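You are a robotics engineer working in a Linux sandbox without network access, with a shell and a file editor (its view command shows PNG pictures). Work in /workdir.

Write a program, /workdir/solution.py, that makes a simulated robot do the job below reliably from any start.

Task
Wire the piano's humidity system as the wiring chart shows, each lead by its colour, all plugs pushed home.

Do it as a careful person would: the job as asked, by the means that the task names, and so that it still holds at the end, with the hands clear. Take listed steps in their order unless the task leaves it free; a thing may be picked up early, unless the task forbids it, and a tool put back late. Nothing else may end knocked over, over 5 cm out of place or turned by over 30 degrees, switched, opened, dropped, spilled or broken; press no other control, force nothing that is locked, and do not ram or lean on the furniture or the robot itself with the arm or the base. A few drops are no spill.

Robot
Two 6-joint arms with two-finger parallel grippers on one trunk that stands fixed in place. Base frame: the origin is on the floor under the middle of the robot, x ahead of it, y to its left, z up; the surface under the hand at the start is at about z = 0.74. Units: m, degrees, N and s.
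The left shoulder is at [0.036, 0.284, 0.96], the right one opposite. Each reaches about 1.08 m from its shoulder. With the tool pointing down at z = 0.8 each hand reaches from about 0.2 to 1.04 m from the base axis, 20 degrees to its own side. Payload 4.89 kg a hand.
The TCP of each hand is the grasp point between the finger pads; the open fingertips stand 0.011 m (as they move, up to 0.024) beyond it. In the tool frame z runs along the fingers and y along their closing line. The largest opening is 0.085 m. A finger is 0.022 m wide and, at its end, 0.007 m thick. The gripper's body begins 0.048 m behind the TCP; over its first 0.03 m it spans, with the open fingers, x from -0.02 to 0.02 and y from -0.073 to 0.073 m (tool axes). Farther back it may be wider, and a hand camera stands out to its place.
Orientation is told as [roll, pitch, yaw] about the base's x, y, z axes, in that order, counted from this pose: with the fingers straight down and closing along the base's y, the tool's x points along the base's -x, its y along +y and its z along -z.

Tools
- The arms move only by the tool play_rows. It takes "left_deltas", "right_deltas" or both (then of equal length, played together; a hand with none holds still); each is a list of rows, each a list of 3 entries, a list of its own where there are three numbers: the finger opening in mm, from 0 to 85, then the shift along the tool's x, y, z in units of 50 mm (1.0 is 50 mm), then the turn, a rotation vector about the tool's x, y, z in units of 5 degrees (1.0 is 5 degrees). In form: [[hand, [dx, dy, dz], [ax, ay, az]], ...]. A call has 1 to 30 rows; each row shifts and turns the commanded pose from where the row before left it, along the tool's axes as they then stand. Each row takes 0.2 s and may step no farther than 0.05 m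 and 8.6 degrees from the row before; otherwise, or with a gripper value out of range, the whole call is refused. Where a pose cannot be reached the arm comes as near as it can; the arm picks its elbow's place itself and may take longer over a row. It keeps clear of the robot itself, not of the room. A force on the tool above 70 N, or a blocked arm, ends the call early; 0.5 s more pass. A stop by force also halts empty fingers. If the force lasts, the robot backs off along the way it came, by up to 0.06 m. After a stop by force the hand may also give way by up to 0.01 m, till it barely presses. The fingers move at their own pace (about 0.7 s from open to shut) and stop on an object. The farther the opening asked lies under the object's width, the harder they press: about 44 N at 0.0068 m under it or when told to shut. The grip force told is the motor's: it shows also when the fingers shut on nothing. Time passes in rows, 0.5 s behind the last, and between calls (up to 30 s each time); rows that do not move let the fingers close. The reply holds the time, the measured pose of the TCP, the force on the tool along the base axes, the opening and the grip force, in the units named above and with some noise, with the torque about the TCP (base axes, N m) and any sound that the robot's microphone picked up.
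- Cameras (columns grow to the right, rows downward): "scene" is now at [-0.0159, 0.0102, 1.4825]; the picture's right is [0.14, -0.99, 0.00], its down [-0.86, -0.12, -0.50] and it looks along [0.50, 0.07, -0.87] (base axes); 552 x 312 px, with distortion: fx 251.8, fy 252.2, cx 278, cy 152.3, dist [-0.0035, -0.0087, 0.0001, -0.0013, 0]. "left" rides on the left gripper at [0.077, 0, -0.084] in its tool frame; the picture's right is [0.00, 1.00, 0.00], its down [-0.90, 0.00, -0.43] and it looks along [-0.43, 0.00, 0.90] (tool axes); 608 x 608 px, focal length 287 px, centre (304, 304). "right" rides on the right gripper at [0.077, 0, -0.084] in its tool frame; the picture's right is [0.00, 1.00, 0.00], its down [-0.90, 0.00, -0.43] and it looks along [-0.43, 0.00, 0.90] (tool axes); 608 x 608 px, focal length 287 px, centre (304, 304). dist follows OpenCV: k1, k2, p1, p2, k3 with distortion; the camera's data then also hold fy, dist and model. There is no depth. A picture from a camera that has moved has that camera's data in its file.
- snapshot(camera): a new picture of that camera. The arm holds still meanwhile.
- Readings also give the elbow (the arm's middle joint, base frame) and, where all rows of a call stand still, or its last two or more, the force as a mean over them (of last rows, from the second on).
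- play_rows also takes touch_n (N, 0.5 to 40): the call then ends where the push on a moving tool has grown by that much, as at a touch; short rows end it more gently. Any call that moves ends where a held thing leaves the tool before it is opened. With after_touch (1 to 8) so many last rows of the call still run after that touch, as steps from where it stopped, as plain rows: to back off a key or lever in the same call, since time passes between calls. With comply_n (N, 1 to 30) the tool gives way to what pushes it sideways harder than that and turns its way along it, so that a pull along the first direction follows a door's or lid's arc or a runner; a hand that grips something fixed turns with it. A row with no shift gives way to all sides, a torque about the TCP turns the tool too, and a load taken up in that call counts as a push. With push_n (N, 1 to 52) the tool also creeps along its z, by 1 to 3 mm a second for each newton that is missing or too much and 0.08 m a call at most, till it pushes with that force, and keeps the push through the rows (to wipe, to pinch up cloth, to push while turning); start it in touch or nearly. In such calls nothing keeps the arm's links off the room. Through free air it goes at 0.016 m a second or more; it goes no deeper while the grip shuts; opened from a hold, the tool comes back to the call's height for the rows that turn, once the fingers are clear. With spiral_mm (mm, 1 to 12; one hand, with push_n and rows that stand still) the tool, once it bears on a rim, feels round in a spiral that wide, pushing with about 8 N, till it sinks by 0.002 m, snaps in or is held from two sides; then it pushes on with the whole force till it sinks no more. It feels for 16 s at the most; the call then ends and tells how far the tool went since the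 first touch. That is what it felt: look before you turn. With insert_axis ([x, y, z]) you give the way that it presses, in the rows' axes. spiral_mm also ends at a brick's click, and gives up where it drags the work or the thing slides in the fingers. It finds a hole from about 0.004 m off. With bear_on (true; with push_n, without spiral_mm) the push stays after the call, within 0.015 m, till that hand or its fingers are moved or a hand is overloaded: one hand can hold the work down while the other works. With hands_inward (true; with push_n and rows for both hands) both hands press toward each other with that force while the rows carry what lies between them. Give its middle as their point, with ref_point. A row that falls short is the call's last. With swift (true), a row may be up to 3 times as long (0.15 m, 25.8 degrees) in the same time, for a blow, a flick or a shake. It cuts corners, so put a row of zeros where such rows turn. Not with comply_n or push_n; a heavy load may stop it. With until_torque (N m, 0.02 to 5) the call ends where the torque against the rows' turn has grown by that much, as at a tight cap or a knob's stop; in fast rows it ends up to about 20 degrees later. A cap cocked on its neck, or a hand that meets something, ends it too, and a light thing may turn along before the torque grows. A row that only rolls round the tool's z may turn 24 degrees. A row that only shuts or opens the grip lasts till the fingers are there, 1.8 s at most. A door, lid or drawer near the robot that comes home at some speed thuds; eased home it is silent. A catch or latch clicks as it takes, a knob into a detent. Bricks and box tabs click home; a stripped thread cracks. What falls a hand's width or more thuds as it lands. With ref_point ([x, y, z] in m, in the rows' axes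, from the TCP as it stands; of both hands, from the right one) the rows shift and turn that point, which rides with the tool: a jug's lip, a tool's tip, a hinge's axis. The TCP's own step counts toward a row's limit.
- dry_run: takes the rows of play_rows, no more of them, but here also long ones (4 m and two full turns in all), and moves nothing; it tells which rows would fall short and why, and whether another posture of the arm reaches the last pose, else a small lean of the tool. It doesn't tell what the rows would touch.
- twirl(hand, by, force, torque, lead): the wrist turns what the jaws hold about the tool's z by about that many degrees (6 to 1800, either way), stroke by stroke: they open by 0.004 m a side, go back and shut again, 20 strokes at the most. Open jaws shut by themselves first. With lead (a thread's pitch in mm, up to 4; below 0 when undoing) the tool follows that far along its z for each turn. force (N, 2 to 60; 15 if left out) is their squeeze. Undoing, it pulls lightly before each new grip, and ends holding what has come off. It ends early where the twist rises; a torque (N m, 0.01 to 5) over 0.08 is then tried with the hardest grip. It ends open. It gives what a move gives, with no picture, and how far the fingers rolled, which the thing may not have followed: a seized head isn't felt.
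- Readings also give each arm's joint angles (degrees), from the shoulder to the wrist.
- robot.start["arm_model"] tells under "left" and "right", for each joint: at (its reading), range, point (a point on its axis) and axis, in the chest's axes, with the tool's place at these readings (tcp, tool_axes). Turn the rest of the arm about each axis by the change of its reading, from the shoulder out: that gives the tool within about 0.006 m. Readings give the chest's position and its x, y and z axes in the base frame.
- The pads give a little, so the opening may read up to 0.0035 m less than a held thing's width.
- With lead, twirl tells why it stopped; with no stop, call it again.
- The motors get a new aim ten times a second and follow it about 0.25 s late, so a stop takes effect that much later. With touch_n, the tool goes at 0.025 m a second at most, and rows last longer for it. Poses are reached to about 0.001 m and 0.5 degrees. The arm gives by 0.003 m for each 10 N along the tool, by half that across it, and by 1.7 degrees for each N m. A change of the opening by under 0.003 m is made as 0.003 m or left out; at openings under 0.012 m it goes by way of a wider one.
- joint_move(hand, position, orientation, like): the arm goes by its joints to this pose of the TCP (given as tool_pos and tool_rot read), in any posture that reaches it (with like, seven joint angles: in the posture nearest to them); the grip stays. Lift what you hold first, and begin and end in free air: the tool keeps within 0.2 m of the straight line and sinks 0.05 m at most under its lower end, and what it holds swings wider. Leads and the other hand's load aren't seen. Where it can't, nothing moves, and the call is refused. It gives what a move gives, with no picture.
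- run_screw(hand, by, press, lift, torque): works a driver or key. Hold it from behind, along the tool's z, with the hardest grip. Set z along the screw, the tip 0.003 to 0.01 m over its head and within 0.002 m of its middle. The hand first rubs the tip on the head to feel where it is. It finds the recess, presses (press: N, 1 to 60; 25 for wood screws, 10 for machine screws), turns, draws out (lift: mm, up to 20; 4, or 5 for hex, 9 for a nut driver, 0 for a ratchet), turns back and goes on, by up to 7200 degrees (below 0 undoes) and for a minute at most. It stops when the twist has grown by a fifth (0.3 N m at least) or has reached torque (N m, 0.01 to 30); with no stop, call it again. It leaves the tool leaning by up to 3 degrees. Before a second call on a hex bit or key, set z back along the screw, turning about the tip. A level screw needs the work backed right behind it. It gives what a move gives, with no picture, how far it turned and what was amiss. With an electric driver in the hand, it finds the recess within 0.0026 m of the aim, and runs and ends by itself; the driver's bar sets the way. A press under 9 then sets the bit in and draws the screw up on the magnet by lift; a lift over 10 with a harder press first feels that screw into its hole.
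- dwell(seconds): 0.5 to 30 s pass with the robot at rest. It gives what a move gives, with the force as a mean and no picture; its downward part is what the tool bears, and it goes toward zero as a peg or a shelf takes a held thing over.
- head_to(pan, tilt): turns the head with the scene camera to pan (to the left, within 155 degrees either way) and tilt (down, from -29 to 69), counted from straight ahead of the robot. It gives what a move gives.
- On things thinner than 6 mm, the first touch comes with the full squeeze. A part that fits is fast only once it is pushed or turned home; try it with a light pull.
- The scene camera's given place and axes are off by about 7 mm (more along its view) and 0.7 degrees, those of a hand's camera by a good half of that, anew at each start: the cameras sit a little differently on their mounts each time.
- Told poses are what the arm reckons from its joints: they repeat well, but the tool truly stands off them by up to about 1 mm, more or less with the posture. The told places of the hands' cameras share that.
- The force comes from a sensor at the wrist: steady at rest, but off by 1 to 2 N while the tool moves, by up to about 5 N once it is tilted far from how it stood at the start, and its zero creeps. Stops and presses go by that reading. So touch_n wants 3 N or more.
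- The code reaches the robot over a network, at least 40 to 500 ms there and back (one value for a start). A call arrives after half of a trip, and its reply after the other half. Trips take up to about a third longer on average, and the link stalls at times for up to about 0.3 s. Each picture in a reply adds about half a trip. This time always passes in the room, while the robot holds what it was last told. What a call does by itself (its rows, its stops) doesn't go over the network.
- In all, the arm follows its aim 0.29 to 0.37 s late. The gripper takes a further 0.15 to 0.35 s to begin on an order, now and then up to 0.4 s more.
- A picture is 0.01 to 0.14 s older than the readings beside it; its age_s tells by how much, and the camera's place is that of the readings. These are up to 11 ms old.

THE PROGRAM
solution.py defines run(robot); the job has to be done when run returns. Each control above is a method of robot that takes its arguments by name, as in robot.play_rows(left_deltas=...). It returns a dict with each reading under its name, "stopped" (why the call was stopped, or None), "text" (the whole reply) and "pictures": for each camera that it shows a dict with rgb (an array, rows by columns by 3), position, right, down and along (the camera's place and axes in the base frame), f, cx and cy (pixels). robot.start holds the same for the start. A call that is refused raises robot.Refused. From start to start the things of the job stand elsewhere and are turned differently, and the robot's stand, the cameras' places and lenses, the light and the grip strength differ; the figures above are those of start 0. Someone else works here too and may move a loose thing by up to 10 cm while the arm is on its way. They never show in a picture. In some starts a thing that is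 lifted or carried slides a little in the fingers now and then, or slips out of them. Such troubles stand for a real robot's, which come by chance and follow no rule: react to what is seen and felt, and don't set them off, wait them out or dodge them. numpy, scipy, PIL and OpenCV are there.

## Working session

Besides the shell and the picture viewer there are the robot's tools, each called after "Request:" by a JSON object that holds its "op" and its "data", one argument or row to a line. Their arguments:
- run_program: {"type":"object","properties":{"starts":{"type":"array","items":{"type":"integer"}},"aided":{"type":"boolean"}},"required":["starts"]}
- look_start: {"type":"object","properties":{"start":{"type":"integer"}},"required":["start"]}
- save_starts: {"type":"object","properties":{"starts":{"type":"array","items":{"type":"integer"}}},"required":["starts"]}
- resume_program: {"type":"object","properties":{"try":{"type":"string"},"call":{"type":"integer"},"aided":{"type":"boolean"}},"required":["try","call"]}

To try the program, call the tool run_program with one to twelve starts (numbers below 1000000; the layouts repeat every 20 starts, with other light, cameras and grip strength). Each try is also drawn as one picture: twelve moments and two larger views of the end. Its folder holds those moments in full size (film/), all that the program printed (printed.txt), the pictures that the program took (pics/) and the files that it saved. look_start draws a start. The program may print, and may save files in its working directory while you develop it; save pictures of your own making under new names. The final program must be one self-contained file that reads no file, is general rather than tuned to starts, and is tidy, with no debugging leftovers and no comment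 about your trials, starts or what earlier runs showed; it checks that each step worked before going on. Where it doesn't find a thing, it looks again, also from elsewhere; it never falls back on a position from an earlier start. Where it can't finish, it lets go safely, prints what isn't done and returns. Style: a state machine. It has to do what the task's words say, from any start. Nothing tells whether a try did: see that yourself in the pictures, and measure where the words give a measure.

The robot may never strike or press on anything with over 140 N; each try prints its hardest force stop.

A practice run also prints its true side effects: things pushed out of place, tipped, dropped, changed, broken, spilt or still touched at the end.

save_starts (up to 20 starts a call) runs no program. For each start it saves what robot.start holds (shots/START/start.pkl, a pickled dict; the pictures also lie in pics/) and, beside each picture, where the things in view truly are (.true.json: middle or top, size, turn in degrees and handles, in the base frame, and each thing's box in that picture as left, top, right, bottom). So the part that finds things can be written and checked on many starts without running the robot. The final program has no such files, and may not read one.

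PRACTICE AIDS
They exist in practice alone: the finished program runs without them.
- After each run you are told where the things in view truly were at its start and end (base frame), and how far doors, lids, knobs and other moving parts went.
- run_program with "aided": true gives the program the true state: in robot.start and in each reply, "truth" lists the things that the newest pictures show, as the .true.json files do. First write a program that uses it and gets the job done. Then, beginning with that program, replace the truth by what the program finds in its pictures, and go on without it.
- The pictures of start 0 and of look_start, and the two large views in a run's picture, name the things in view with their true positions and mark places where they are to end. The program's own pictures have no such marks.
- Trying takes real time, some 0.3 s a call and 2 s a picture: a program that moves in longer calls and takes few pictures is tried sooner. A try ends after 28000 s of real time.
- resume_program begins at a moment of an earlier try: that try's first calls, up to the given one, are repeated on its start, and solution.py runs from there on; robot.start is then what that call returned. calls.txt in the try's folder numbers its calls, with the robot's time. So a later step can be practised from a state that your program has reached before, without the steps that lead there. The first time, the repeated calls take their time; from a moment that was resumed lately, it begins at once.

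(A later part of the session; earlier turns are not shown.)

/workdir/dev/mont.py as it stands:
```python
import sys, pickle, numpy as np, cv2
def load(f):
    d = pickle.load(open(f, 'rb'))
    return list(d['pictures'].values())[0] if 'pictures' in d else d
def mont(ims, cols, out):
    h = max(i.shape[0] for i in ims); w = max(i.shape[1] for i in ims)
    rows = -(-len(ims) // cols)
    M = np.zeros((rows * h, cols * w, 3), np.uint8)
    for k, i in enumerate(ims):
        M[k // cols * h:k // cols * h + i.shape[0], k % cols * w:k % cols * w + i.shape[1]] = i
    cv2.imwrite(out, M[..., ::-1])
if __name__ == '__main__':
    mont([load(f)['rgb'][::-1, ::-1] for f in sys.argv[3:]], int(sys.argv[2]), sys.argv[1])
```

View /workdir/v/m.png

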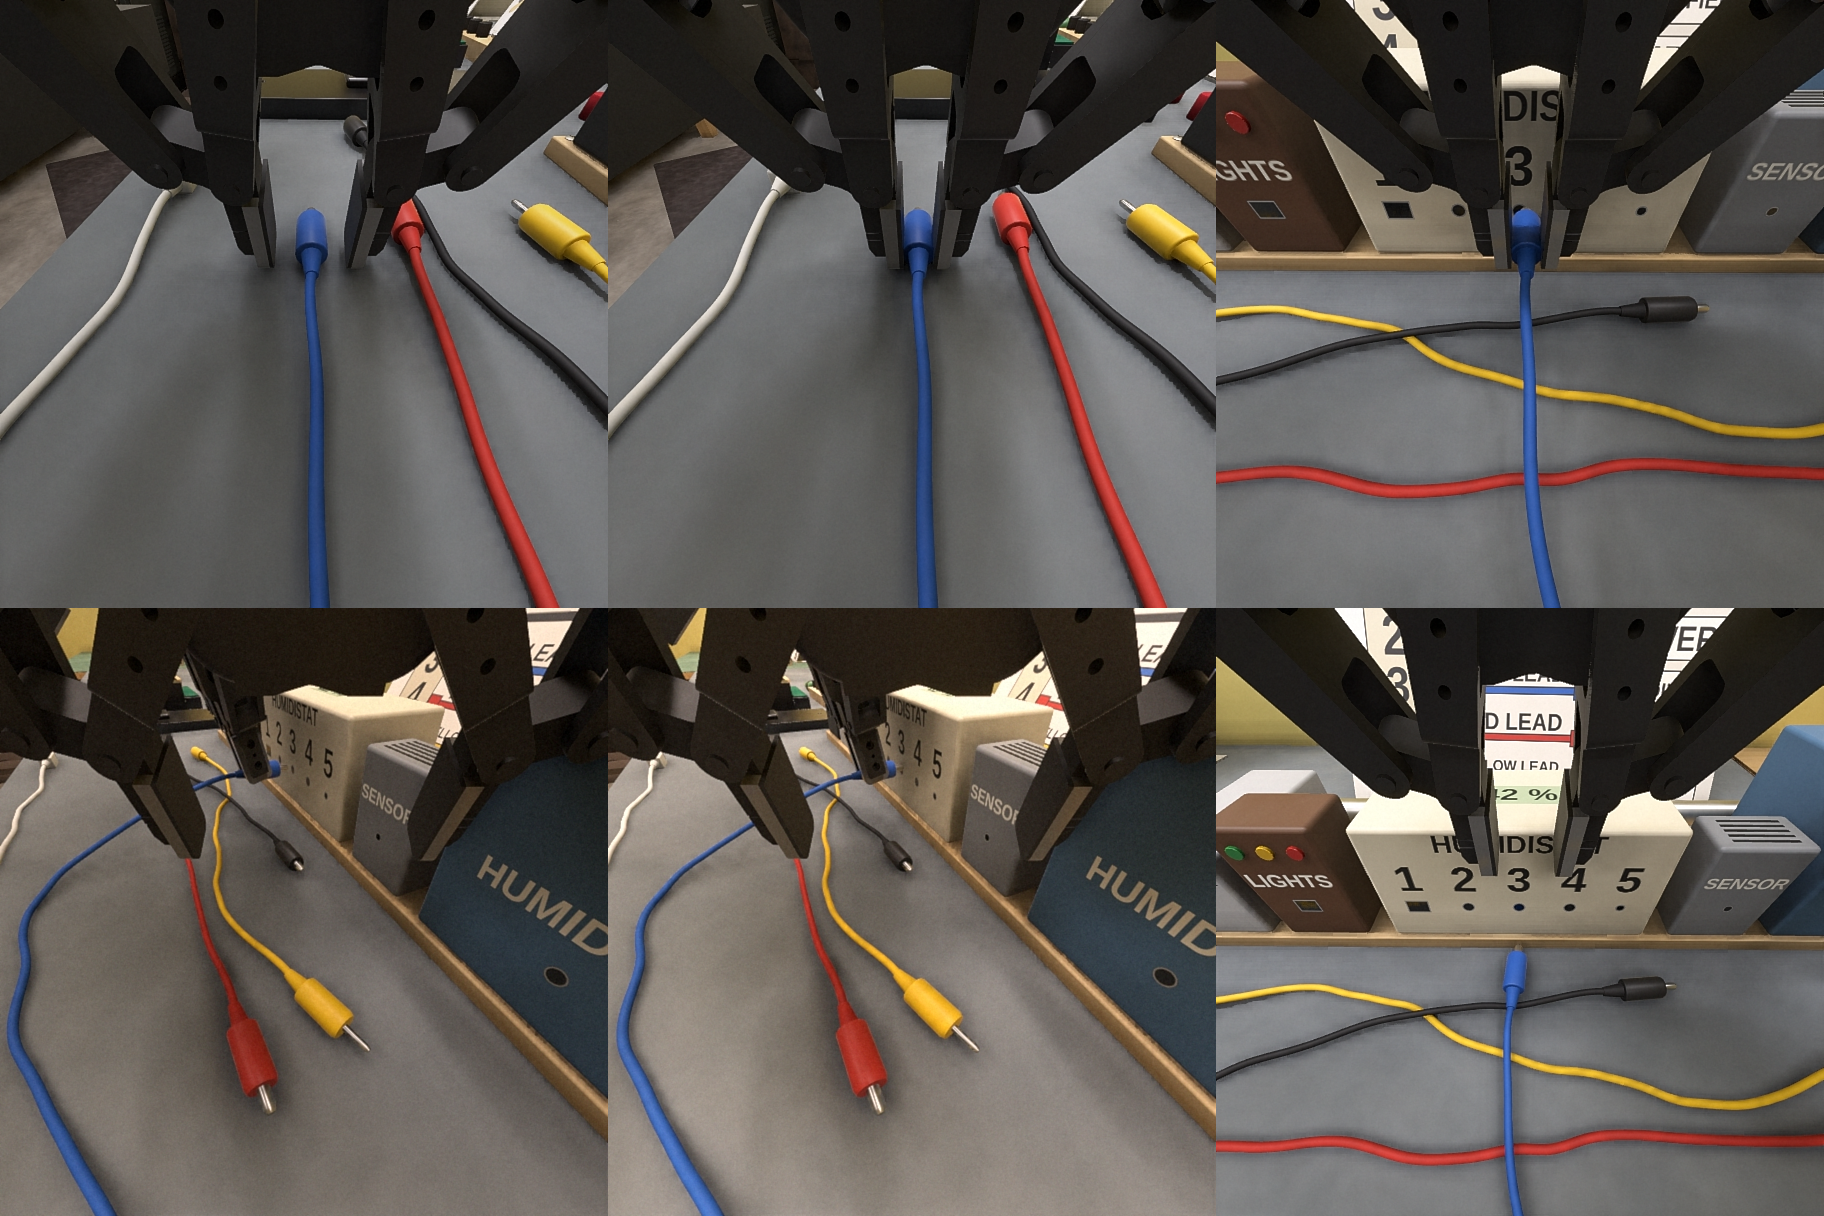

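```bash
cd /workdir; cat > dev/base.py <<'EOF'
import time, math, pickle
import numpy as np, cv2
from scipy.spatial.transform import Rotation as Rot
R0 = np.diag([-1.0, 1.0, -1.0])
def rpy(roll, pitch, yaw):
    return Rot.from_euler('xyz', [roll, pitch, yaw], degrees=True).as_matrix() @ R0
def pose(r, h):
    return np.array(r[h + '_tool_pos']), rpy(*r[h + '_tool_rot'])
def rows_to(p0, Ra, p1, Rb, w, step=0.04, turn=7.0):
    rv = Rot.from_matrix(Ra.T @ Rb).as_rotvec()
    n = max(1, math.ceil(np.linalg.norm(p1 - p0) / step), math.ceil(np.degrees(np.linalg.norm(rv)) / turn))
    rows = []
    for i in range(n):
        Ri = Ra @ Rot.from_rotvec(rv * i / n).as_matrix()
        rows.append([w, list(Ri.T @ (p1 - p0) / n / 0.05), list(np.degrees(rv) / n / 5)])
    return rows
def extra(r):
    keys = ('clock', 'left_', 'right_', 'chest', 'head')
    return [l for l in r['text'].split('\n') if not l.startswith(keys) and 'joints allow' not in l]
class Bot:
    def __init__(s, robot):
        s.robot = robot; s.r = robot.start; s.w = {'left': 85, 'right': 85}; s.n = 0
        s.cmd = {h: pose(s.r, h) for h in s.w}
    def show(s, h, tag=''):
        print(tag, h[0], s.r[h + '_tool_pos'], s.r[h + '_tool_rot'], 'F', s.r[h + '_contact_force'], 'w', s.r[h + '_width'], s.r[h + '_grip_force'], 't', s.r['clock'], extra(s.r) or '')
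    def go(s, h, p, R, w=None, step=0.04, turn=7.0, quiet=True, **k):
        if w is not None: s.w[h] = w
        rows = rows_to(*s.cmd[h], np.array(p, float), R, s.w[h], step, turn)
        s.cmd[h] = (np.array(p, float), R)
        for i in range(0, len(rows), 30):
            s.r = s.robot.play_rows(**{h + '_deltas': rows[i:i + 30]}, **k)
            if not quiet or extra(s.r): s.show(h, str(np.round(p, 4)))
            if s.r['stopped']:
                s.cmd[h] = pose(s.r, h)
                break
        return s.r
    def grip(s, h, w):
        s.w[h] = w
        s.r = s.robot.play_rows(**{h + '_deltas': [[w, [0, 0, 0], [0, 0, 0]]]})
    def snap(s, h, name):
        r = s.robot.snapshot(camera=h)
        r['state'] = {k: v for k, v in s.r.items() if k != 'pictures'}
        pickle.dump(r, open(name + '.pkl', 'wb'))
        return r
EOF
cat dev/base.py > solution.py; cat >> solution.py <<'EOF'
def run(robot):
    b = Bot(robot)
    T = 15
    plug = [t for t in robot.start['truth'] if t['name'] == 'blue plug' and t['centre'][1] > 0][0]
    yaw = plug['yaw'] + 90
    e = np.array([math.cos(math.radians(yaw)), math.sin(math.radians(yaw)), 0])
    c = np.array(plug['centre']) - 0.003 * e
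    R = rpy(0, -T, yaw)
    g = c - 0.003 * e
    tcp = g - R[:, 2] * 0.0222
    b.go('right', [0.47, -0.21, 0.82], rpy(0, -20, 65), w=85)
    b.go('left', tcp + [0, 0, 0.06], R, w=30)
    b.go('left', tcp + [0, 0, 0.01], R)
    b.go('left', tcp, R, step=0.003, touch_n=5, quiet=False)
    b.grip('left', 0)
    b.go('left', tcp + [0, 0, 0.05], R)
    S = np.array([0.5322, -0.0450, 0.7852])
    R = rpy(0, -T, 0)
    def at(gap): return S - [gap + 0.010 + 0.017, 0, 0] - R[:, 2] * 0.0222
    b.go('left', at(0.04) + [0, 0.03, 0.01], R)
    b.go('left', at(0.02), R)
    b.snap('left', 'a3')
    for dy, dz in [(0, 4), (0, -4), (0, 3), (0, -3), (0, 2), (0, -2), (0, 1), (0, -1), (2.5, 0), (-2.5, 0), (1.5, 0), (-1.5, 0), (0, 0)]:
        d = np.array([0, dy, dz]) / 1000
        b.go('left', at(0.003) + d, R)
        print('---', dy, dz)
        b.go('left', at(-0.005) + d, R, step=0.001, touch_n=4, quiet=False)
        b.go('left', at(0.003) + d, R)
    b.snap('left', 'a4'); b.snap('right', 'r4')
    for i in range(20):
        b.go('left', at(0.002 - i * 0.001), R, quiet=False)
        if b.r['left_contact_force'][0] < -32: break
    b.snap('left', 'a6'); b.snap('right', 'r6')
    for i in range(6):
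        b.go('left', b.cmd['left'][0] - [0.002, 0, 0], R, quiet=False)
        if b.r['left_contact_force'][0] > 3: break
    b.grip('left', 24)
    b.go('left', at(0.0) + [0, 0, 0.05], R)
    b.snap('left', 'a7'); b.snap('right', 'r7')
    print([t for t in b.r['truth'] if 'blue plug' in t['name']])
EOF
```

```text
(no output)
```

Request:
{"op": "run_program", "data": {
  "starts": [0],
  "aided": true
}}

```text
start 0: the program ran to its end; ended at 91 s after 81 calls; force stops 0; side effects: none; picture: runs/005_start0/film.png
truly, at the start (base frame, m): black lead middle [0.455, 0.086, 0.744]; black plug middle [0.401, 0.293, 0.747], turned 13.0 degrees; black plug middle [0.497, -0.122, 0.747], turned -177.0 degrees; red lead middle [0.42, -0.038, 0.743]; red plug middle [0.414, 0.176, 0.747], turned 1.0 degrees; red plug middle [0.425, -0.252, 0.747], turned -178.0 degrees; white lead middle [0.288, 0.006, 0.743]; white plug middle [0.292, 0.221, 0.747], turned -1.0 degrees; white plug middle [0.284, -0.21, 0.747], turned 179.0 degrees; yellow lead middle [0.466, -0.039, 0.743]; yellow plug middle [0.48, 0.17, 0.747], turned 14.0 degrees; yellow plug middle [0.462, -0.247, 0.747], turned -162.0 degrees; blue lead middle [0.376, -0.055, 0.743]; blue plug middle [0.37, 0.159, 0.747], turned 2.0 degrees; blue plug middle [0.382, -0.268, 0.747], turned -178.0 degrees; felt buffer middle [0.612, 0.35, 0.749], turned -90.0 degrees
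truly, at the end (base frame, m): black lead middle [0.455, 0.086, 0.744]; black plug middle [0.401, 0.293, 0.747], turned 13.0 degrees; black plug middle [0.497, -0.122, 0.747], turned -177.0 degrees; red lead middle [0.42, -0.038, 0.743]; red plug middle [0.414, 0.176, 0.747], turned 1.0 degrees; red plug middle [0.425, -0.252, 0.747], turned -178.0 degrees; white lead middle [0.288, 0.006, 0.743]; white plug middle [0.292, 0.221, 0.747], turned -1.0 degrees; white plug middle [0.284, -0.21, 0.747], turned 179.0 degrees; yellow lead middle [0.466, -0.039, 0.743]; yellow plug middle [0.48, 0.17, 0.747], turned 14.0 degrees; yellow plug middle [0.462, -0.247, 0.747], turned -162.0 degrees; blue lead middle [0.376, -0.134, 0.753]; blue plug middle [0.52, -0.045, 0.783], turned -89.0 degrees; blue plug middle [0.387, -0.311, 0.747], turned -150.0 degrees; wiring chart middle [0.833, -0.057, 0.873], turned -93.0 degrees
.3, 3.4, 1.0] w 0.0141 44.1 t 71.4 
[ 0.5035 -0.045   0.8066] l [0.5022, -0.0451, 0.8069] [0.2, -14.7, -0.1] F [-6.3, 5.5, 1.6] w 0.0141 44.4 t 72.3 
[ 0.5045 -0.045   0.8066] l [0.5031, -0.0447, 0.8068] [0.1, -14.6, -0.2] F [-6.8, 3.7, 1.0] w 0.0141 43.8 t 73.1 
[ 0.5055 -0.045   0.8066] l [0.5034, -0.0448, 0.8068] [0.1, -14.5, 0.0] F [-7.7, 5.3, 0.8] w 0.0141 44.2 t 74.0 
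[ 0.5065 -0.045   0.8066] l [0.5034, -0.0449, 0.8068] [0.1, -14.6, 0.1] F [-9.9, 5.9, 2.0] w 0.0141 44.2 t 74.9 
[ 0.5075 -0.045   0.8066] l [0.504, -0.0449, 0.8068] [0.1, -14.5, 0.1] F [-11.9, 5.7, 2.0] w 0.0141 43.8 t 75.8 
[ 0.5085 -0.045   0.8066] l [0.5044, -0.0448, 0.8068] [0.1, -14.4, 0.1] F [-14.8, 5.2, 2.3] w 0.0141 44.4 t 76.6 
[ 0.5095 -0.045   0.8066] l [0.5047, -0.0449, 0.8069] [0.1, -14.2, 0.1] F [-17.6, 4.8, 2.9] w 0.0141 43.1 t 77.5 
[ 0.5105 -0.045   0.8066] l [0.5049, -0.0449, 0.8069] [0.1, -14.3, 0.1] F [-18.6, 5.3, 5.0] w 0.0141 43.6 t 78.4 
[ 0.5115 -0.045   0.8066] l [0.5051, -0.0449, 0.807] [0.1, -14.0, 0.0] F [-21.0, 4.6, 3.4] w 0.0141 43.7 t 79.2 
[ 0.5125 -0.045   0.8066] l [0.5054, -0.045, 0.8067] [0.1, -14.0, 0.0] F [-23.7, 4.8, 5.4] w 0.0141 44.0 t 80.1 
[ 0.5135 -0.045   0.8066] l [0.5055, -0.045, 0.8067] [0.1, -14.0, 0.0] F [-24.6, 5.0, 5.6] w 0.0141 43.4 t 81.0 
[ 0.5145 -0.045   0.8066] l [0.506, -0.045, 0.8066] [0.2, -13.7, 0.0] F [-27.8, 7.2, 4.1] w 0.0141 43.7 t 81.9 
[ 0.5155 -0.045   0.8066] l [0.5063, -0.0451, 0.8066] [0.2, -13.6, 0.0] F [-30.6, 7.3, 4.6] w 0.0141 43.8 t 82.7 
[ 0.5165 -0.045   0.8066] l [0.5103, -0.0448, 0.8053] [0.1, -13.8, 0.0] F [-21.5, 5.6, -0.8] w 0.0141 44.2 t 83.6 ['heard: snap']
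[ 0.5145 -0.045   0.8066] l [0.5102, -0.0448, 0.8051] [0.1, -14.2, 0.0] F [-15.8, 4.7, -0.6] w 0.0141 43.9 t 84.7 
[ 0.5125 -0.045   0.8066] l [0.5101, -0.0448, 0.805] [0.1, -14.4, 0.1] F [-10.8, 5.5, -1.6] w 0.0141 43.9 t 85.6 
[ 0.5105 -0.045   0.8066] l [0.51, -0.0447, 0.8049] [-0.1, -14.6, 0.0] F [-7.4, 2.7, -2.1] w 0.0141 43.4 t 86.5 
[ 0.5085 -0.045   0.8066] l [0.5099, -0.0447, 0.8048] [-0.1, -14.9, 0.1] F [-1.6, 2.9, -2.7] w 0.0141 43.8 t 87.3 
[ 0.5065 -0.045   0.8066] l [0.5094, -0.0448, 0.8046] [-0.1, -15.1, 0.1] F [4.3, 2.9, -3.3] w 0.0141 43.6 t 88.2 
[{'name': 'blue plug', 'centre': [0.52, -0.045, 0.783], 'size': [0.014, 0.014, 0.048], 'yaw': -89.0, 'tilt': 88, 'foot_top_z': [0.775, 0.791]}, {'name': 'blue plug', 'centre': [0.387, -0.311, 0.747], 'size': [0.014, 0.014, 0.048], 'yaw': -150.0, 'tilt': 90, 'foot_top_z': [0.739, 0.756]}]
```

```bash
cd /workdir/runs/005_start0; head -34 printed.txt | cut -c1-230; python3 ../../dev/mont.py ../../v/m.png 3 a3.pkl a6.pkl a7.pkl
```

```text
[0.3704 0.1473 0.7684] l [0.3708, 0.1478, 0.7688] [0.2, -15.1, 91.8] F [-0.2, -0.1, 0.4] w 0.0304 0.1 t 8.9 
--- 0 4
[ 0.5045 -0.045   0.8106] l [0.5001, -0.0443, 0.8104] [0.1, -15.0, -0.1] F [-1.3, 0.2, -0.7] w 0.0141 43.9 t 18.7 ["stopped in row 8 (left hand): the force on the tool changed by as much as was asked; the commanded pose now lies o
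--- 0 -4
[ 0.5045 -0.045   0.8026] l [0.4999, -0.0449, 0.8033] [0.1, -15.1, 0.0] F [-0.8, 1.0, 0.2] w 0.0141 44.0 t 22.4 ["stopped in row 6 (left hand): the force on the tool changed by as much as was asked; the commanded pose now lies on 
--- 0 3
[ 0.5045 -0.045   0.8096] l [0.5002, -0.0454, 0.8089] [0.1, -15.0, -0.1] F [-1.1, 0.1, -0.9] w 0.0141 43.9 t 25.9 ["stopped in row 6 (left hand): the force on the tool changed by as much as was asked; the commanded pose now lies o
--- 0 -3
[ 0.5045 -0.045   0.8036] l [0.5019, -0.0446, 0.8041] [-0.3, -14.9, 0.2] F [-0.6, 0.5, -0.7] w 0.0141 43.4 t 30.1 ["stopped in row 9 (left hand): the force on the tool changed by as much as was asked; the commanded pose now lies o
--- 0 2
[ 0.5045 -0.045   0.8086] l [0.4997, -0.0455, 0.809] [-0.3, -14.9, 0.2] F [-0.6, 0.0, -0.2] w 0.0141 44.1 t 34.0 ["stopped in row 8 (left hand): the force on the tool changed by as much as was asked; the commanded pose now lies on
--- 0 -2
[ 0.5045 -0.045   0.8046] l [0.5016, -0.0445, 0.8047] [0.2, -14.9, 0.0] F [-0.9, -0.2, -0.5] w 0.0141 43.6 t 37.9 ["stopped in row 8 (left hand): the force on the tool changed by as much as was asked; the commanded pose now lies o
--- 0 1
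[ 0.5045 -0.045   0.8076] l [0.4999, -0.0453, 0.8077] [0.3, -15.3, -0.5] F [-0.5, 0.4, -0.9] w 0.0141 43.8 t 41.6 ["stopped in row 7 (left hand): the force on the tool changed by as much as was asked; the commanded pose now lies o
--- 0 -1
[ 0.5045 -0.045   0.8056] l [0.502, -0.0445, 0.8058] [-0.3, -14.9, 0.2] F [-0.9, 0.5, -0.4] w 0.0141 43.6 t 45.6 ["stopped in row 9 (left hand): the force on the tool changed by as much as was asked; the commanded pose now lies on
--- 2.5 0
[ 0.5045 -0.0425  0.8066] l [0.5008, -0.0434, 0.8066] [0.2, -14.9, 0.0] F [-0.5, -0.5, -0.6] w 0.0141 43.5 t 49.6 ["stopped in row 8 (left hand): the force on the tool changed by as much as was asked; the commanded pose now lies o
--- -2.5 0
[ 0.5045 -0.0475  0.8066] l [0.5002, -0.0473, 0.8074] [-0.3, -14.9, 0.1] F [-0.6, 0.5, -0.1] w 0.0141 44.0 t 53.4 ["stopped in row 7 (left hand): the force on the tool changed by as much as was asked; the commanded pose now lies o
--- 1.5 0
[ 0.5045 -0.0435  0.8066] l [0.5012, -0.0437, 0.8066] [0.3, -15.3, -0.1] F [-1.0, -0.2, -0.6] w 0.0141 44.1 t 57.3 ["stopped in row 8 (left hand): the force on the tool changed by as much as was asked; the commanded pose now lies 
--- -1.5 0
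[ 0.5045 -0.0465  0.8066] l [0.5011, -0.0457, 0.807] [-0.2, -14.9, 0.1] F [-0.7, 1.3, -0.3] w 0.0141 43.6 t 61.3 ["stopped in row 8 (left hand): the force on the tool changed by as much as was asked; the commanded pose now lies on
--- 0 0
[ 0.5045 -0.045   0.8066] l [0.5003, -0.0445, 0.807] [0.3, -14.9, 0.0] F [-1.0, 1.2, -0.8] w 0.0141 43.3 t 65.0 ["stopped in row 7 (left hand): the force on the tool changed by as much as was asked; the commanded pose now lies on 
[ 0.4975 -0.045   0.8066] l [0.4977, -0.046, 0.8069] [-0.1, -14.9, -0.3] F [-0.5, 0.1, -0.4] w 0.0141 44.1 t 67.0 
[ 0.4985 -0.045   0.8066] l [0.4987, -0.0456, 0.8066] [-0.1, -14.9, -0.3] F [-0.5, 0.2, -0.6] w 0.0141 43.2 t 67.9 
[ 0.4995 -0.045   0.8066] l [0.4997, -0.0457, 0.8068] [-0.1, -14.9, -0.3] F [-0.3, 0.2, -0.6] w 0.0141 43.9 t 68.8 
[ 0.5005 -0.045   0.8066] l [0.5003, -0.0447, 0.8067] [0.0, -14.9, -0.2] F [-4.2, 3.6, 3.6] w 0.0141 43.9 t 69.7 
[ 0.5015 -0.045   0.8066] l [0.5003, -0.0447, 0.8068] [0.1, -14.8, -0.2] F [-4.4, 4.7, 0.6] w 0.0141 43.9 t 70.5 
[ 0.5025 -0.045   0.8066] l [0.5017, -0.0448, 0.8069] [0.1, -14.8, -0.2] F [-4.3, 3.4, 1.0] w 0.0141 44.1 t 71.4 
[ 0.5035 -0.045   0.8066] l [0.5022, -0.0451, 0.8069] [0.2, -14.7, -0.1] F [-6.3, 5.5, 1.6] w 0.0141 44.4 t 72.3 
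```

View /workdir/v/m.png

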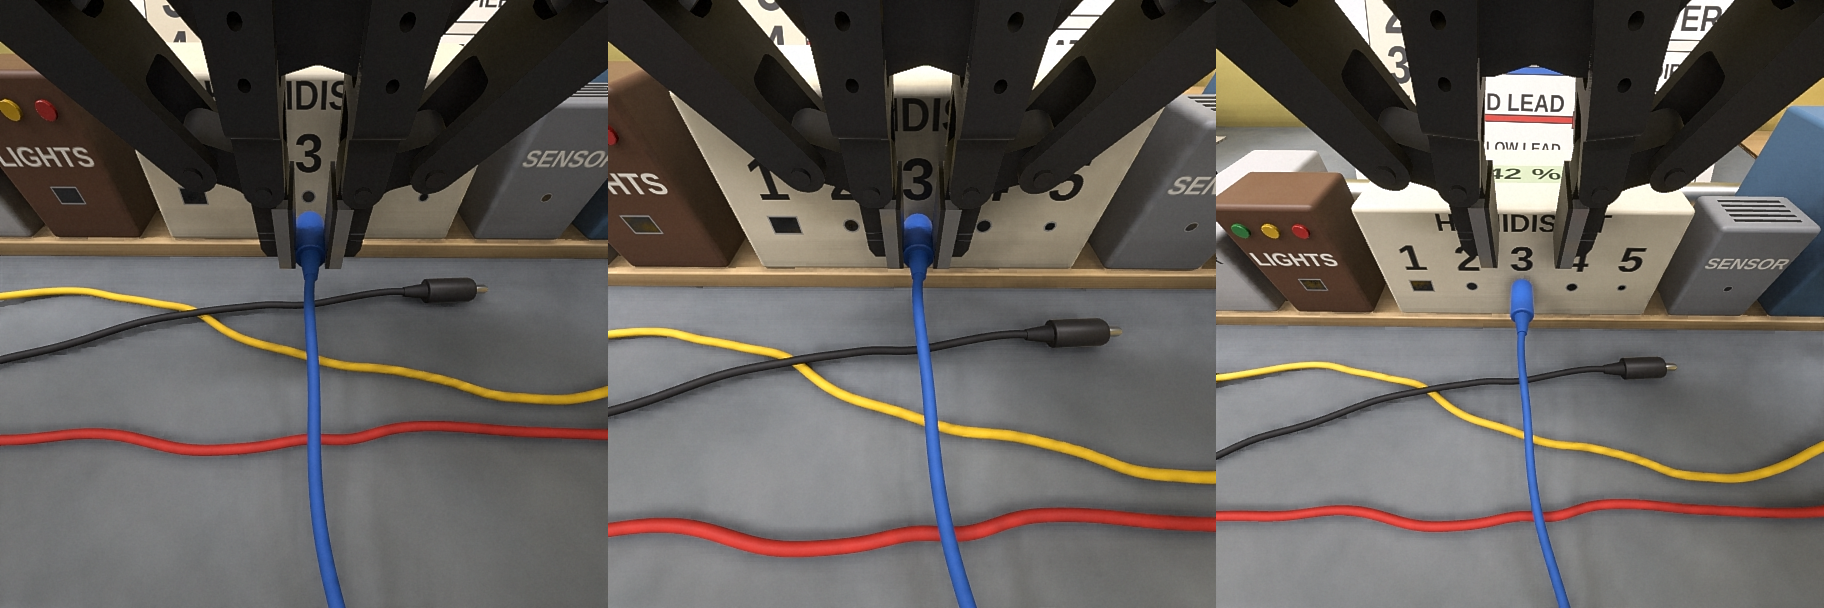

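```bash
cd /workdir; cat > dev/t2.py <<'EOF'
import sys; sys.path.insert(0,'dev')
from tri import *
from base import *
# told camera in tool frame
for f in ['runs/005_start0/a7.pkl','runs/005_start0/r7.pkl','runs/005_start0/a3.pkl']:
    d=pickle.load(open(f,'rb')); h=list(d['pictures'])[0]; p=d['pictures'][h]; t,R=pose(d['state'],h)
    print(h,(R.T@(p['position']-t)).round(4),(R.T@np.stack([p['right'],p['down'],p['along']],1)).T.round(4).tolist())
for s in range(4):
  d=pickle.load(open(f'shots/{s}/start.pkl','rb'))
  for h in ('left','right'):
    p=d['pictures'][h]; t,R=pose(d,h)
    print(h,(R.T@(p['position']-t)).round(4),(R.T@np.stack([p['right'],p['down'],p['along']],1)).T.round(4).tolist())
outs=[]
for k in ['d2','e1']:
    im=load(f'runs/003_start0/{k}.pkl')['rgb'][::-1,::-1]
    for x0 in (80,380):
        c=(255*(im[100:270,x0:x0+150]/255.)**0.6).astype(np.uint8)
        outs.append(cv2.resize(c,None,fx=3,fy=3,interpolation=cv2.INTER_CUBIC))
mont(outs,4,'v/m.png')
EOF
python3 dev/t2.py
```

```text
left [ 0.0756 -0.0005 -0.0846] [[0.0, 1.0, 0.0005], [-0.9024, 0.0003, -0.431], [-0.431, -0.0005, 0.9024]]
right [ 0.0779 -0.0014 -0.0852] [[-0.0007, 0.9999, 0.0013], [-0.9032, -0.0001, -0.4293], [-0.4293, -0.0013, 0.9032]]
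left [ 0.0759 -0.0003 -0.0843] [[-0.0014, 1.0, 0.0018], [-0.9025, -0.0004, -0.4308], [-0.4308, -0.0024, 0.9025]]
left [ 0.0758 -0.0001 -0.0848] [[-0.0018, 1.0, 0.0009], [-0.9022, -0.0013, -0.4312], [-0.4312, -0.0017, 0.9022]]
right [ 0.0762 -0.001  -0.0845] [[-0.0016, 1.0, 0.001], [-0.902, -0.0009, -0.4318], [-0.4318, -0.0015, 0.902]]
left [ 0.0757  0.     -0.0849] [[-0.0004, 1.0, -0.0007], [-0.9018, -0.0006, -0.4322], [-0.4322, 0.0005, 0.9018]]
right [ 0.0761 -0.0019 -0.0844] [[-0.0003, 1.0, -0.0008], [-0.9015, -0.0007, -0.4328], [-0.4327, 0.0006, 0.9015]]
left [ 0.0779 -0.0003 -0.0847] [[-0.0004, 1.0, 0.0013], [-0.9021, 0.0002, -0.4315], [-0.4315, -0.0013, 0.9021]]
right [ 0.078   0.0009 -0.0846] [[-0.0016, 1.0, 0.0017], [-0.903, -0.0007, -0.4296], [-0.4296, -0.0022, 0.903]]
left [ 0.0755  0.0001 -0.0848] [[-0.0016, 1.0, 0.0006], [-0.9027, -0.0012, -0.4303], [-0.4303, -0.0012, 0.9027]]
right [ 0.0757 -0.001  -0.0844] [[-0.0009, 1.0, -0.0005], [-0.9023, -0.001, -0.4311], [-0.4311, 0.0001, 0.9023]]
```

View /workdir/v/m.png

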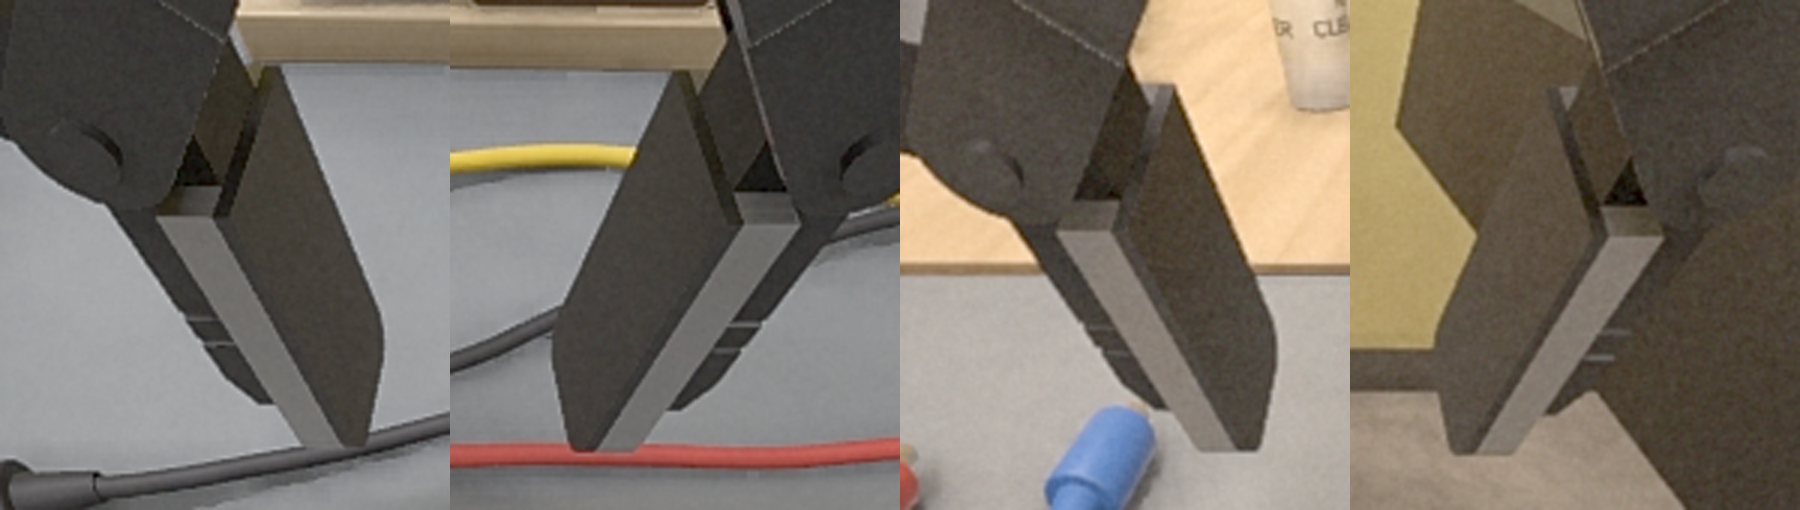

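```bash
cd /workdir; cat > dev/t2.py <<'EOF'
import sys; sys.path.insert(0,'dev')
from tri import *
from base import *
outs=[]
for s in range(10):
  d=pickle.load(open(f'shots/{s}/start.pkl','rb'))
  for h in ('left','right'):
    im=d['pictures'][h]['rgb'][::-1,::-1]
    c=(255*(im[110:270,120:490]/255.)**0.6).astype(np.uint8).copy()
    c[140,::3]=(255,0,0); c[::3,85]=(255,0,0); c[::3,295]=(255,0,0)
    outs.append(c)
mont(outs,4,'v/m.png')
EOF
python3 dev/t2.py
```

```text
(no output)
```

View /workdir/v/m.png

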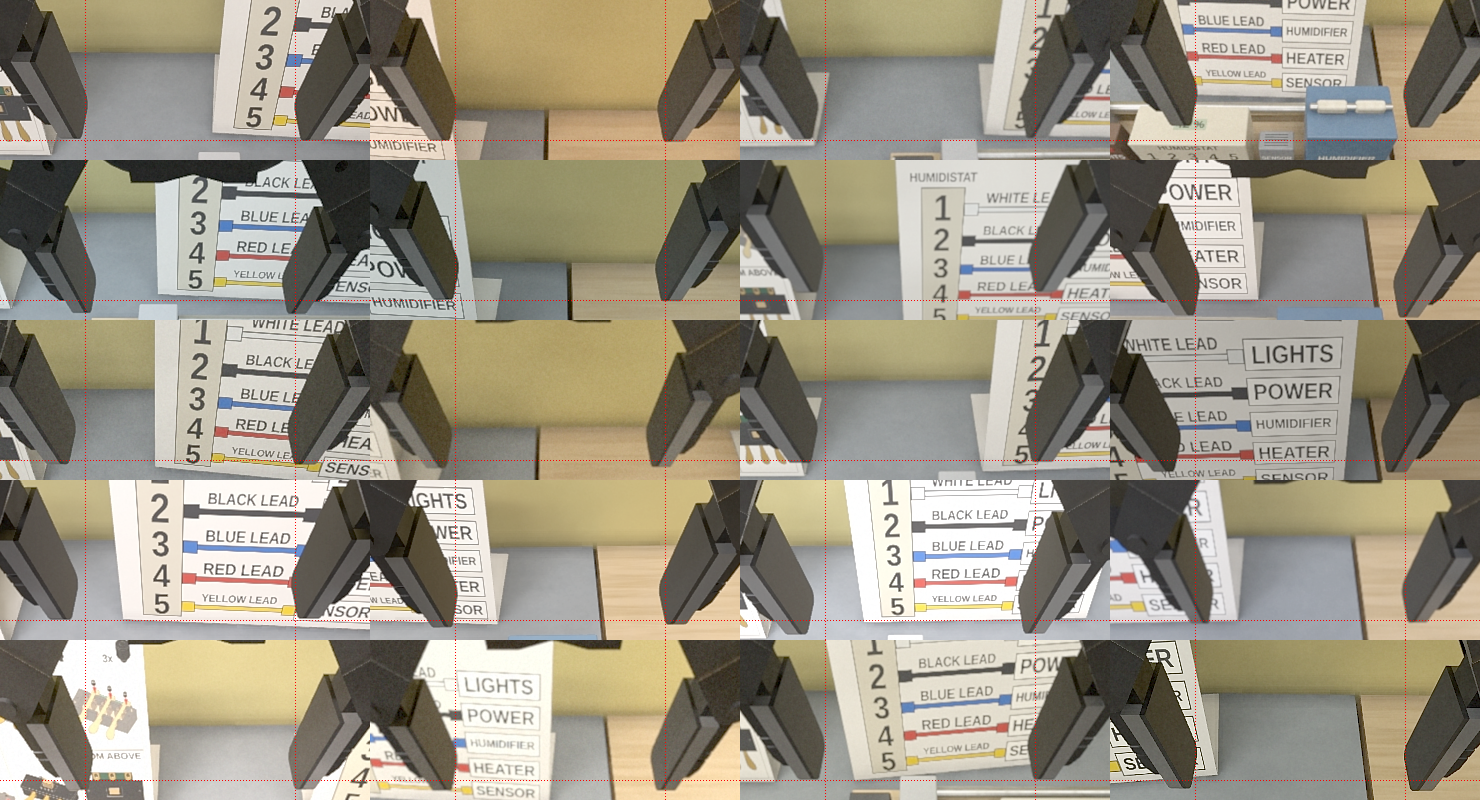

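```bash
cd /workdir; sed -n 3p runs/005_start0/printed.txt; python3 -c "
import pickle
for s in range(0,20,2):
  d=pickle.load(open(f'shots/{s}/start.pkl','rb'))
  print(s,[(c,p['rgb'].shape[:2],p['f'],p['cx'],p['cy'],p.get('model'),None if 'dist' not in p else list(p['dist'].round(3).tolist())) for c,p in d['pictures'].items()])
"
```

```text
[ 0.5045 -0.045   0.8106] l [0.5001, -0.0443, 0.8104] [0.1, -15.0, -0.1] F [-1.3, 0.2, -0.7] w 0.0141 43.9 t 18.7 ["stopped in row 8 (left hand): the force on the tool changed by as much as was asked; the commanded pose now lies on the row's line, as far along as the tool got"]
0 [('scene', (312, 552), 251.8, 278.0, 152.3, 'radial', [-0.004, -0.009, 0.0, -0.001, 0.0]), ('right', (608, 608), 287.0, 304.0, 304.0, None, None), ('left', (608, 608), 287.0, 304.0, 304.0, None, None)]
2 [('scene', (312, 552), 267.8, 278.0, 152.3, 'radial', [-0.004, -0.009, 0.0, -0.001, 0.0]), ('right', (608, 608), 287.0, 304.0, 304.0, None, None), ('left', (608, 608), 287.0, 304.0, 304.0, None, None)]
4 [('scene', (312, 552), 243.4, 278.0, 152.3, 'radial', [-0.004, -0.009, 0.0, -0.001, 0.0]), ('right', (608, 608), 287.0, 304.0, 304.0, None, None), ('left', (608, 608), 287.0, 304.0, 304.0, None, None)]
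6 [('scene', (312, 552), 251.0, 278.0, 152.3, 'radial', [-0.004, -0.009, 0.0, -0.001, 0.0]), ('right', (608, 608), 287.0, 304.0, 304.0, None, None), ('left', (608, 608), 287.0, 304.0, 304.0, None, None)]
8 [('scene', (312, 552), 237.3, 278.0, 152.3, 'radial', [-0.004, -0.009, 0.0, -0.001, 0.0]), ('right', (608, 608), 287.0, 304.0, 304.0, None, None), ('left', (608, 608), 287.0, 304.0, 304.0, None, None)]
10 [('scene', (312, 552), 237.4, 278.0, 152.3, 'radial', [-0.004, -0.009, 0.0, -0.001, 0.0]), ('right', (608, 608), 287.0, 304.0, 304.0, None, None), ('left', (608, 608), 287.0, 304.0, 304.0, None, None)]
12 [('scene', (312, 552), 212.4, 278.0, 152.3, 'radial', [-0.004, -0.009, 0.0, -0.001, 0.0]), ('right', (608, 608), 287.0, 304.0, 304.0, None, None), ('left', (608, 608), 287.0, 304.0, 304.0, None, None)]
14 [('scene', (312, 552), 240.5, 278.0, 152.3, 'radial', [-0.004, -0.009, 0.0, -0.001, 0.0]), ('right', (608, 608), 287.0, 304.0, 304.0, None, None), ('left', (608, 608), 287.0, 304.0, 304.0, None, None)]
16 [('scene', (312, 552), 210.1, 278.0, 152.3, 'radial', [-0.004, -0.009, 0.0, -0.001, 0.0]), ('right', (608, 608), 287.0, 304.0, 304.0, None, None), ('left', (608, 608), 287.0, 304.0, 304.0, None, None)]
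18 [('scene', (312, 552), 236.8, 278.0, 152.3, 'radial', [-0.004, -0.009, 0.0, -0.001, 0.0]), ('right', (608, 608), 287.0, 304.0, 304.0, None, None), ('left', (608, 608), 287.0, 304.0, 304.0, None, None)]
```

```bash
mkdir -p /workdir/dev/parts; cd /workdir; cat > dev/parts/00_head.py <<'EOF'
"""Wire the piano's humidity system: five coloured leads, ten plugs, each pushed home."""
import math
from dataclasses import dataclass, field

import cv2
import numpy as np
from scipy.optimize import least_squares
from scipy.spatial.transform import Rotation

# ---------------------------------------------------------------- the job's things (metres)
TABLE_Z = 0.74

# The wiring chart: colour of the lead -> (humidistat socket, device).
CHART = {
    "white": ("1", "LIGHTS"),
    "black": ("2", "POWER"),
    "blue": ("3", "HUMIDIFIER"),
    "red": ("4", "HEATER"),
    "yellow": ("5", "SENSOR"),
}

# The board's frame has its origin on the table under socket 3; x points into the boxes.
SOCKET_Z = 0.0435
SOCKET_Y = {"POWER": 0.275, "HEATER": 0.203, "LIGHTS": 0.134, "1": 0.064, "2": 0.032, "3": 0.0,
            "4": -0.032, "5": -0.064, "SENSOR": -0.132, "HUMIDIFIER": -0.240}
BOXES = (  # right side, left side, top, rough colour of the front
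    (0.245, 0.305, 0.075, (30, 30, 30)),
    (0.176, 0.231, 0.073, (125, 125, 130)),
    (0.107, 0.161, 0.099, (75, 50, 40)),
    (-0.085, 0.085, 0.099, (150, 143, 125)),
    (-0.157, -0.107, 0.089, (85, 85, 88)),
    (-0.305, -0.175, 0.116, (45, 72, 100)),
)
PLINTH_TOP, PLINTH_LIP, PLINTH_HALF = 0.014, 0.008, 0.317
EOF
cat > dev/parts/10_geom.py <<'EOF'


# ---------------------------------------------------------------- geometry
UP = np.array([0.0, 0.0, 1.0])
FINGERS_DOWN = np.diag([-1.0, 1.0, -1.0])


def turn(roll=0.0, pitch=0.0, yaw=0.0):
    return Rotation.from_euler("xyz", [roll, pitch, yaw], degrees=True).as_matrix()


def unit(v):
    return v / np.linalg.norm(v, axis=-1, keepdims=True)


def wrap(degrees):
    return (degrees + 180.0) % 360.0 - 180.0


class Pose:
    """A frame: its origin p and its axes, the columns of R."""

    def __init__(self, p, R):
        self.p, self.R = np.array(p, float), np.array(R, float)

    def __matmul__(self, other):
        return Pose(self.out(other.p), self.R @ other.R)

    def out(self, points):
        return np.asarray(points, float) @ self.R.T + self.p

    def into(self, points):
        return (np.asarray(points, float) - self.p) @ self.R

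    def inverse(self):
        return Pose(-self.p @ self.R, self.R.T)

    def shifted(self, by):
        return Pose(self.p + by, self.R)

    def nudged(self, six):
        """Shifted along and turned about its own axes (m, rad)."""
        return self @ Pose(six[:3], Rotation.from_rotvec(six[3:6]).as_matrix())

    def angle_to(self, other):
        return math.degrees(Rotation.from_matrix(self.R.T @ other.R).magnitude())

    @property
    def yaw(self):
        return math.degrees(math.atan2(self.R[1, 0], self.R[0, 0]))


def tool_pose(p, tilt=0.0, yaw=0.0):
    """The fingers point down and, by tilt, ahead; the hand's camera looks along yaw."""
    return Pose(p, turn(0.0, -tilt, yaw) @ FINGERS_DOWN)


def fingertip_z(opening):
    """How far the fingertips stand beyond the TCP; they swing on a link of 57.5 mm."""
    return 0.011 - 0.044 + math.sqrt(0.0575 ** 2 - (opening / 2 - 0.0055) ** 2)


class Picture:
    """A picture and the camera's frame (x right, y down, z along the view)."""

    def __init__(self, data):
        self.rgb = np.asarray(data["rgb"], np.float32)
        axes = np.stack([data["right"], data["down"], data["along"]], axis=1)
        self.camera = Pose(data["position"], Rotation.from_matrix(axes).as_matrix())
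        self.focal = np.array([data["f"], data.get("fy", data["f"])])
        self.centre = np.array([data["cx"], data["cy"]]) - 0.5
        self.radial = data.get("dist", (0.0, 0.0))[:2]
        self.tool = None
        self.hidden = np.zeros(self.rgb.shape[:2], np.uint8)

    def project(self, points, camera=None):
        q = (camera or self.camera).into(points)
        xy = q[..., :2] / np.maximum(q[..., 2:], 1e-4)
        r2 = np.minimum((xy ** 2).sum(-1, keepdims=True), 3.0)
        return xy * (1 + self.radial[0] * r2 + self.radial[1] * r2 ** 2) * self.focal + self.centre

    def ray(self, pixel):
        xy = (np.asarray(pixel, float) - self.centre) / self.focal
        return np.concatenate([xy, np.ones_like(xy[..., :1])], -1) @ self.camera.R.T

    def sample(self, points):
        """Colours at a grid of points in space, and which of them the picture shows."""
        uv = self.project(points)
        return read_pixels(self.rgb, uv), read_pixels(self.hidden, uv, outside=1) == 0


def read_pixels(image, uv, outside=None):
    uv = np.clip(uv, -9999, 9999).astype(np.float32)
    if outside is None:
        return cv2.remap(image, uv, None, cv2.INTER_LINEAR, borderMode=cv2.BORDER_REPLICATE)
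    return cv2.remap(image, uv, None, cv2.INTER_NEAREST, borderValue=outside)


def face_grid(ys, zs, x=0.0):
    y, z = np.meshgrid(ys, zs)
    return np.stack([np.full_like(y, x), y, z], -1)


def peak_offset(before, at, after):
    """Where a parabola through three samples has its top, relative to the middle one."""
    bend = before - 2 * at + after
    return np.clip(0.5 * (before - after) / np.where(bend < -1e-9, bend, -1e9), -0.5, 0.5)
EOF
cat > dev/parts/20_board.py <<'EOF'


# ---------------------------------------------------------------- finding the board
def board_front(ys, zs):
    """A rough painting of the board's front; NaN where the background shows."""
    grid = face_grid(ys, zs)
    y, z = grid[..., 1], grid[..., 2]
    paint = np.full(grid.shape, np.nan, np.float32)
    paint[z < -0.006] = (105, 110, 115)
    paint[(z >= -0.006) & (z < PLINTH_TOP) & (abs(y) < PLINTH_HALF)] = (135, 105, 70)
    for right, left, top, colour in BOXES:
        across = (y > right) & (y < left)
        paint[across & (z >= PLINTH_TOP) & (z < top)] = colour
    return paint


def colour_features(rgb):
    log = np.log(np.maximum(rgb, 0) + 12.0)
    return np.stack([log.mean(-1), 2.5 * (log[..., 0] - log[..., 2])], -1)


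def find_board(picture, xs, yaws, y_range, step=0.004):
    """Slide the painted front over the picture. Returns the best board frame and its match."""
    zs = np.arange(-0.03, 0.116, step)
    half = int(0.33 / step)
    paint = board_front(np.arange(-half, half + 1) * step, zs)
    known = (~np.isnan(paint[..., 0])).astype(np.float32)
    model = colour_features(np.nan_to_num(paint)) * known[..., None]
    model = ((model - model.sum((0, 1)) / known.sum()) * known[..., None]).astype(np.float32)
    ys = np.arange(y_range[0] - half * step, y_range[1] + (half + 1) * step, step)
    best, match = None, -1.0
    for yaw in yaws:
        for x in xs:
            frame = Pose([x, 0.0, TABLE_Z], turn(yaw=yaw))
            rgb, seen = picture.sample(frame.out(face_grid(ys, zs)))
            if seen.mean() < 0.1:
                continue
            seen_features = colour_features(rgb).astype(np.float32)
            seen_features[~seen] = seen_features[seen].mean(0)
            product = cv2.matchTemplate(seen_features, model, cv2.TM_CCORR)[0]
            spread = cv2.matchTemplate((seen_features ** 2).sum(-1), known, cv2.TM_CCORR)[0]
            for channel in cv2.split(seen_features):
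                spread -= cv2.matchTemplate(channel, known, cv2.TM_CCORR)[0] ** 2 / known.sum()
            score = product / np.sqrt(np.maximum(spread, 1.0) * (model ** 2).sum())
            k = int(score.argmax())
            if score[k] > match:
                best, match = frame.shifted(frame.R[:, 1] * ys[k + half]), float(score[k])
    return best, match
EOF
cat > dev/build.sh <<'EOF'
#!/bin/bash
cd /workdir; cat dev/parts/*.py > dev/lib.py
if [ -n "$1" ]; then cat dev/lib.py "$1" > solution.py; else cp dev/lib.py solution.py; fi
EOF
chmod +x dev/build.sh; cat dev/parts/*.py > dev/lib.py; cat > dev/t3.py <<'EOF'
import sys,pickle,time; sys.path.insert(0,'dev')
from lib import *
for s in range(20):
    d=pickle.load(open(f'shots/{s}/start.pkl','rb'))
    t=time.time()
    b,m=find_board(Picture(d['pictures']['scene']),np.arange(0.35,0.85,0.01),np.arange(-20,21,2.0),(-0.4,0.4),0.005)
    print(s,b.p.round(3),round(b.yaw,1),round(m,2),round(time.time()-t,1))
EOF
python3 dev/t3.py
```

```text
0 [ 0.54  -0.065  0.74 ] 0.0 0.88 6.2
1 [0.64 0.11 0.74] 0.0 0.87 5.7
2 [ 0.57 -0.04  0.74] 0.0 0.81 5.8
3 [0.61  0.115 0.74 ] 0.0 0.87 5.8
4 [ 0.57 -0.05  0.74] 0.0 0.88 6.0
5 [0.54  0.095 0.74 ] 0.0 0.88 5.9
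6 [ 0.54  -0.035  0.74 ] 0.0 0.79 6.1
7 [ 0.65  -0.045  0.74 ] 0.0 0.82 6.0
8 [0.58 0.11 0.74] 0.0 0.85 5.7
9 [0.65  0.045 0.74 ] 0.0 0.87 5.6
10 [ 0.53  -0.105  0.74 ] 0.0 0.9 5.6
11 [ 0.54  -0.095  0.74 ] 0.0 0.88 5.5
12 [0.58  0.065 0.74 ] 0.0 0.87 5.4
13 [ 0.53  -0.095  0.74 ] 0.0 0.83 5.4
14 [0.65 0.04 0.74] 0.0 0.83 5.5
15 [0.61 0.1  0.74] 0.0 0.86 5.7
16 [ 0.55 -0.04  0.74] 0.0 0.83 5.7
17 [ 0.59  -0.035  0.74 ] 0.0 0.81 5.7
18 [ 0.52  -0.085  0.74 ] 0.0 0.84 5.7
19 [0.52 0.07 0.74] 0.0 0.82 5.5
```

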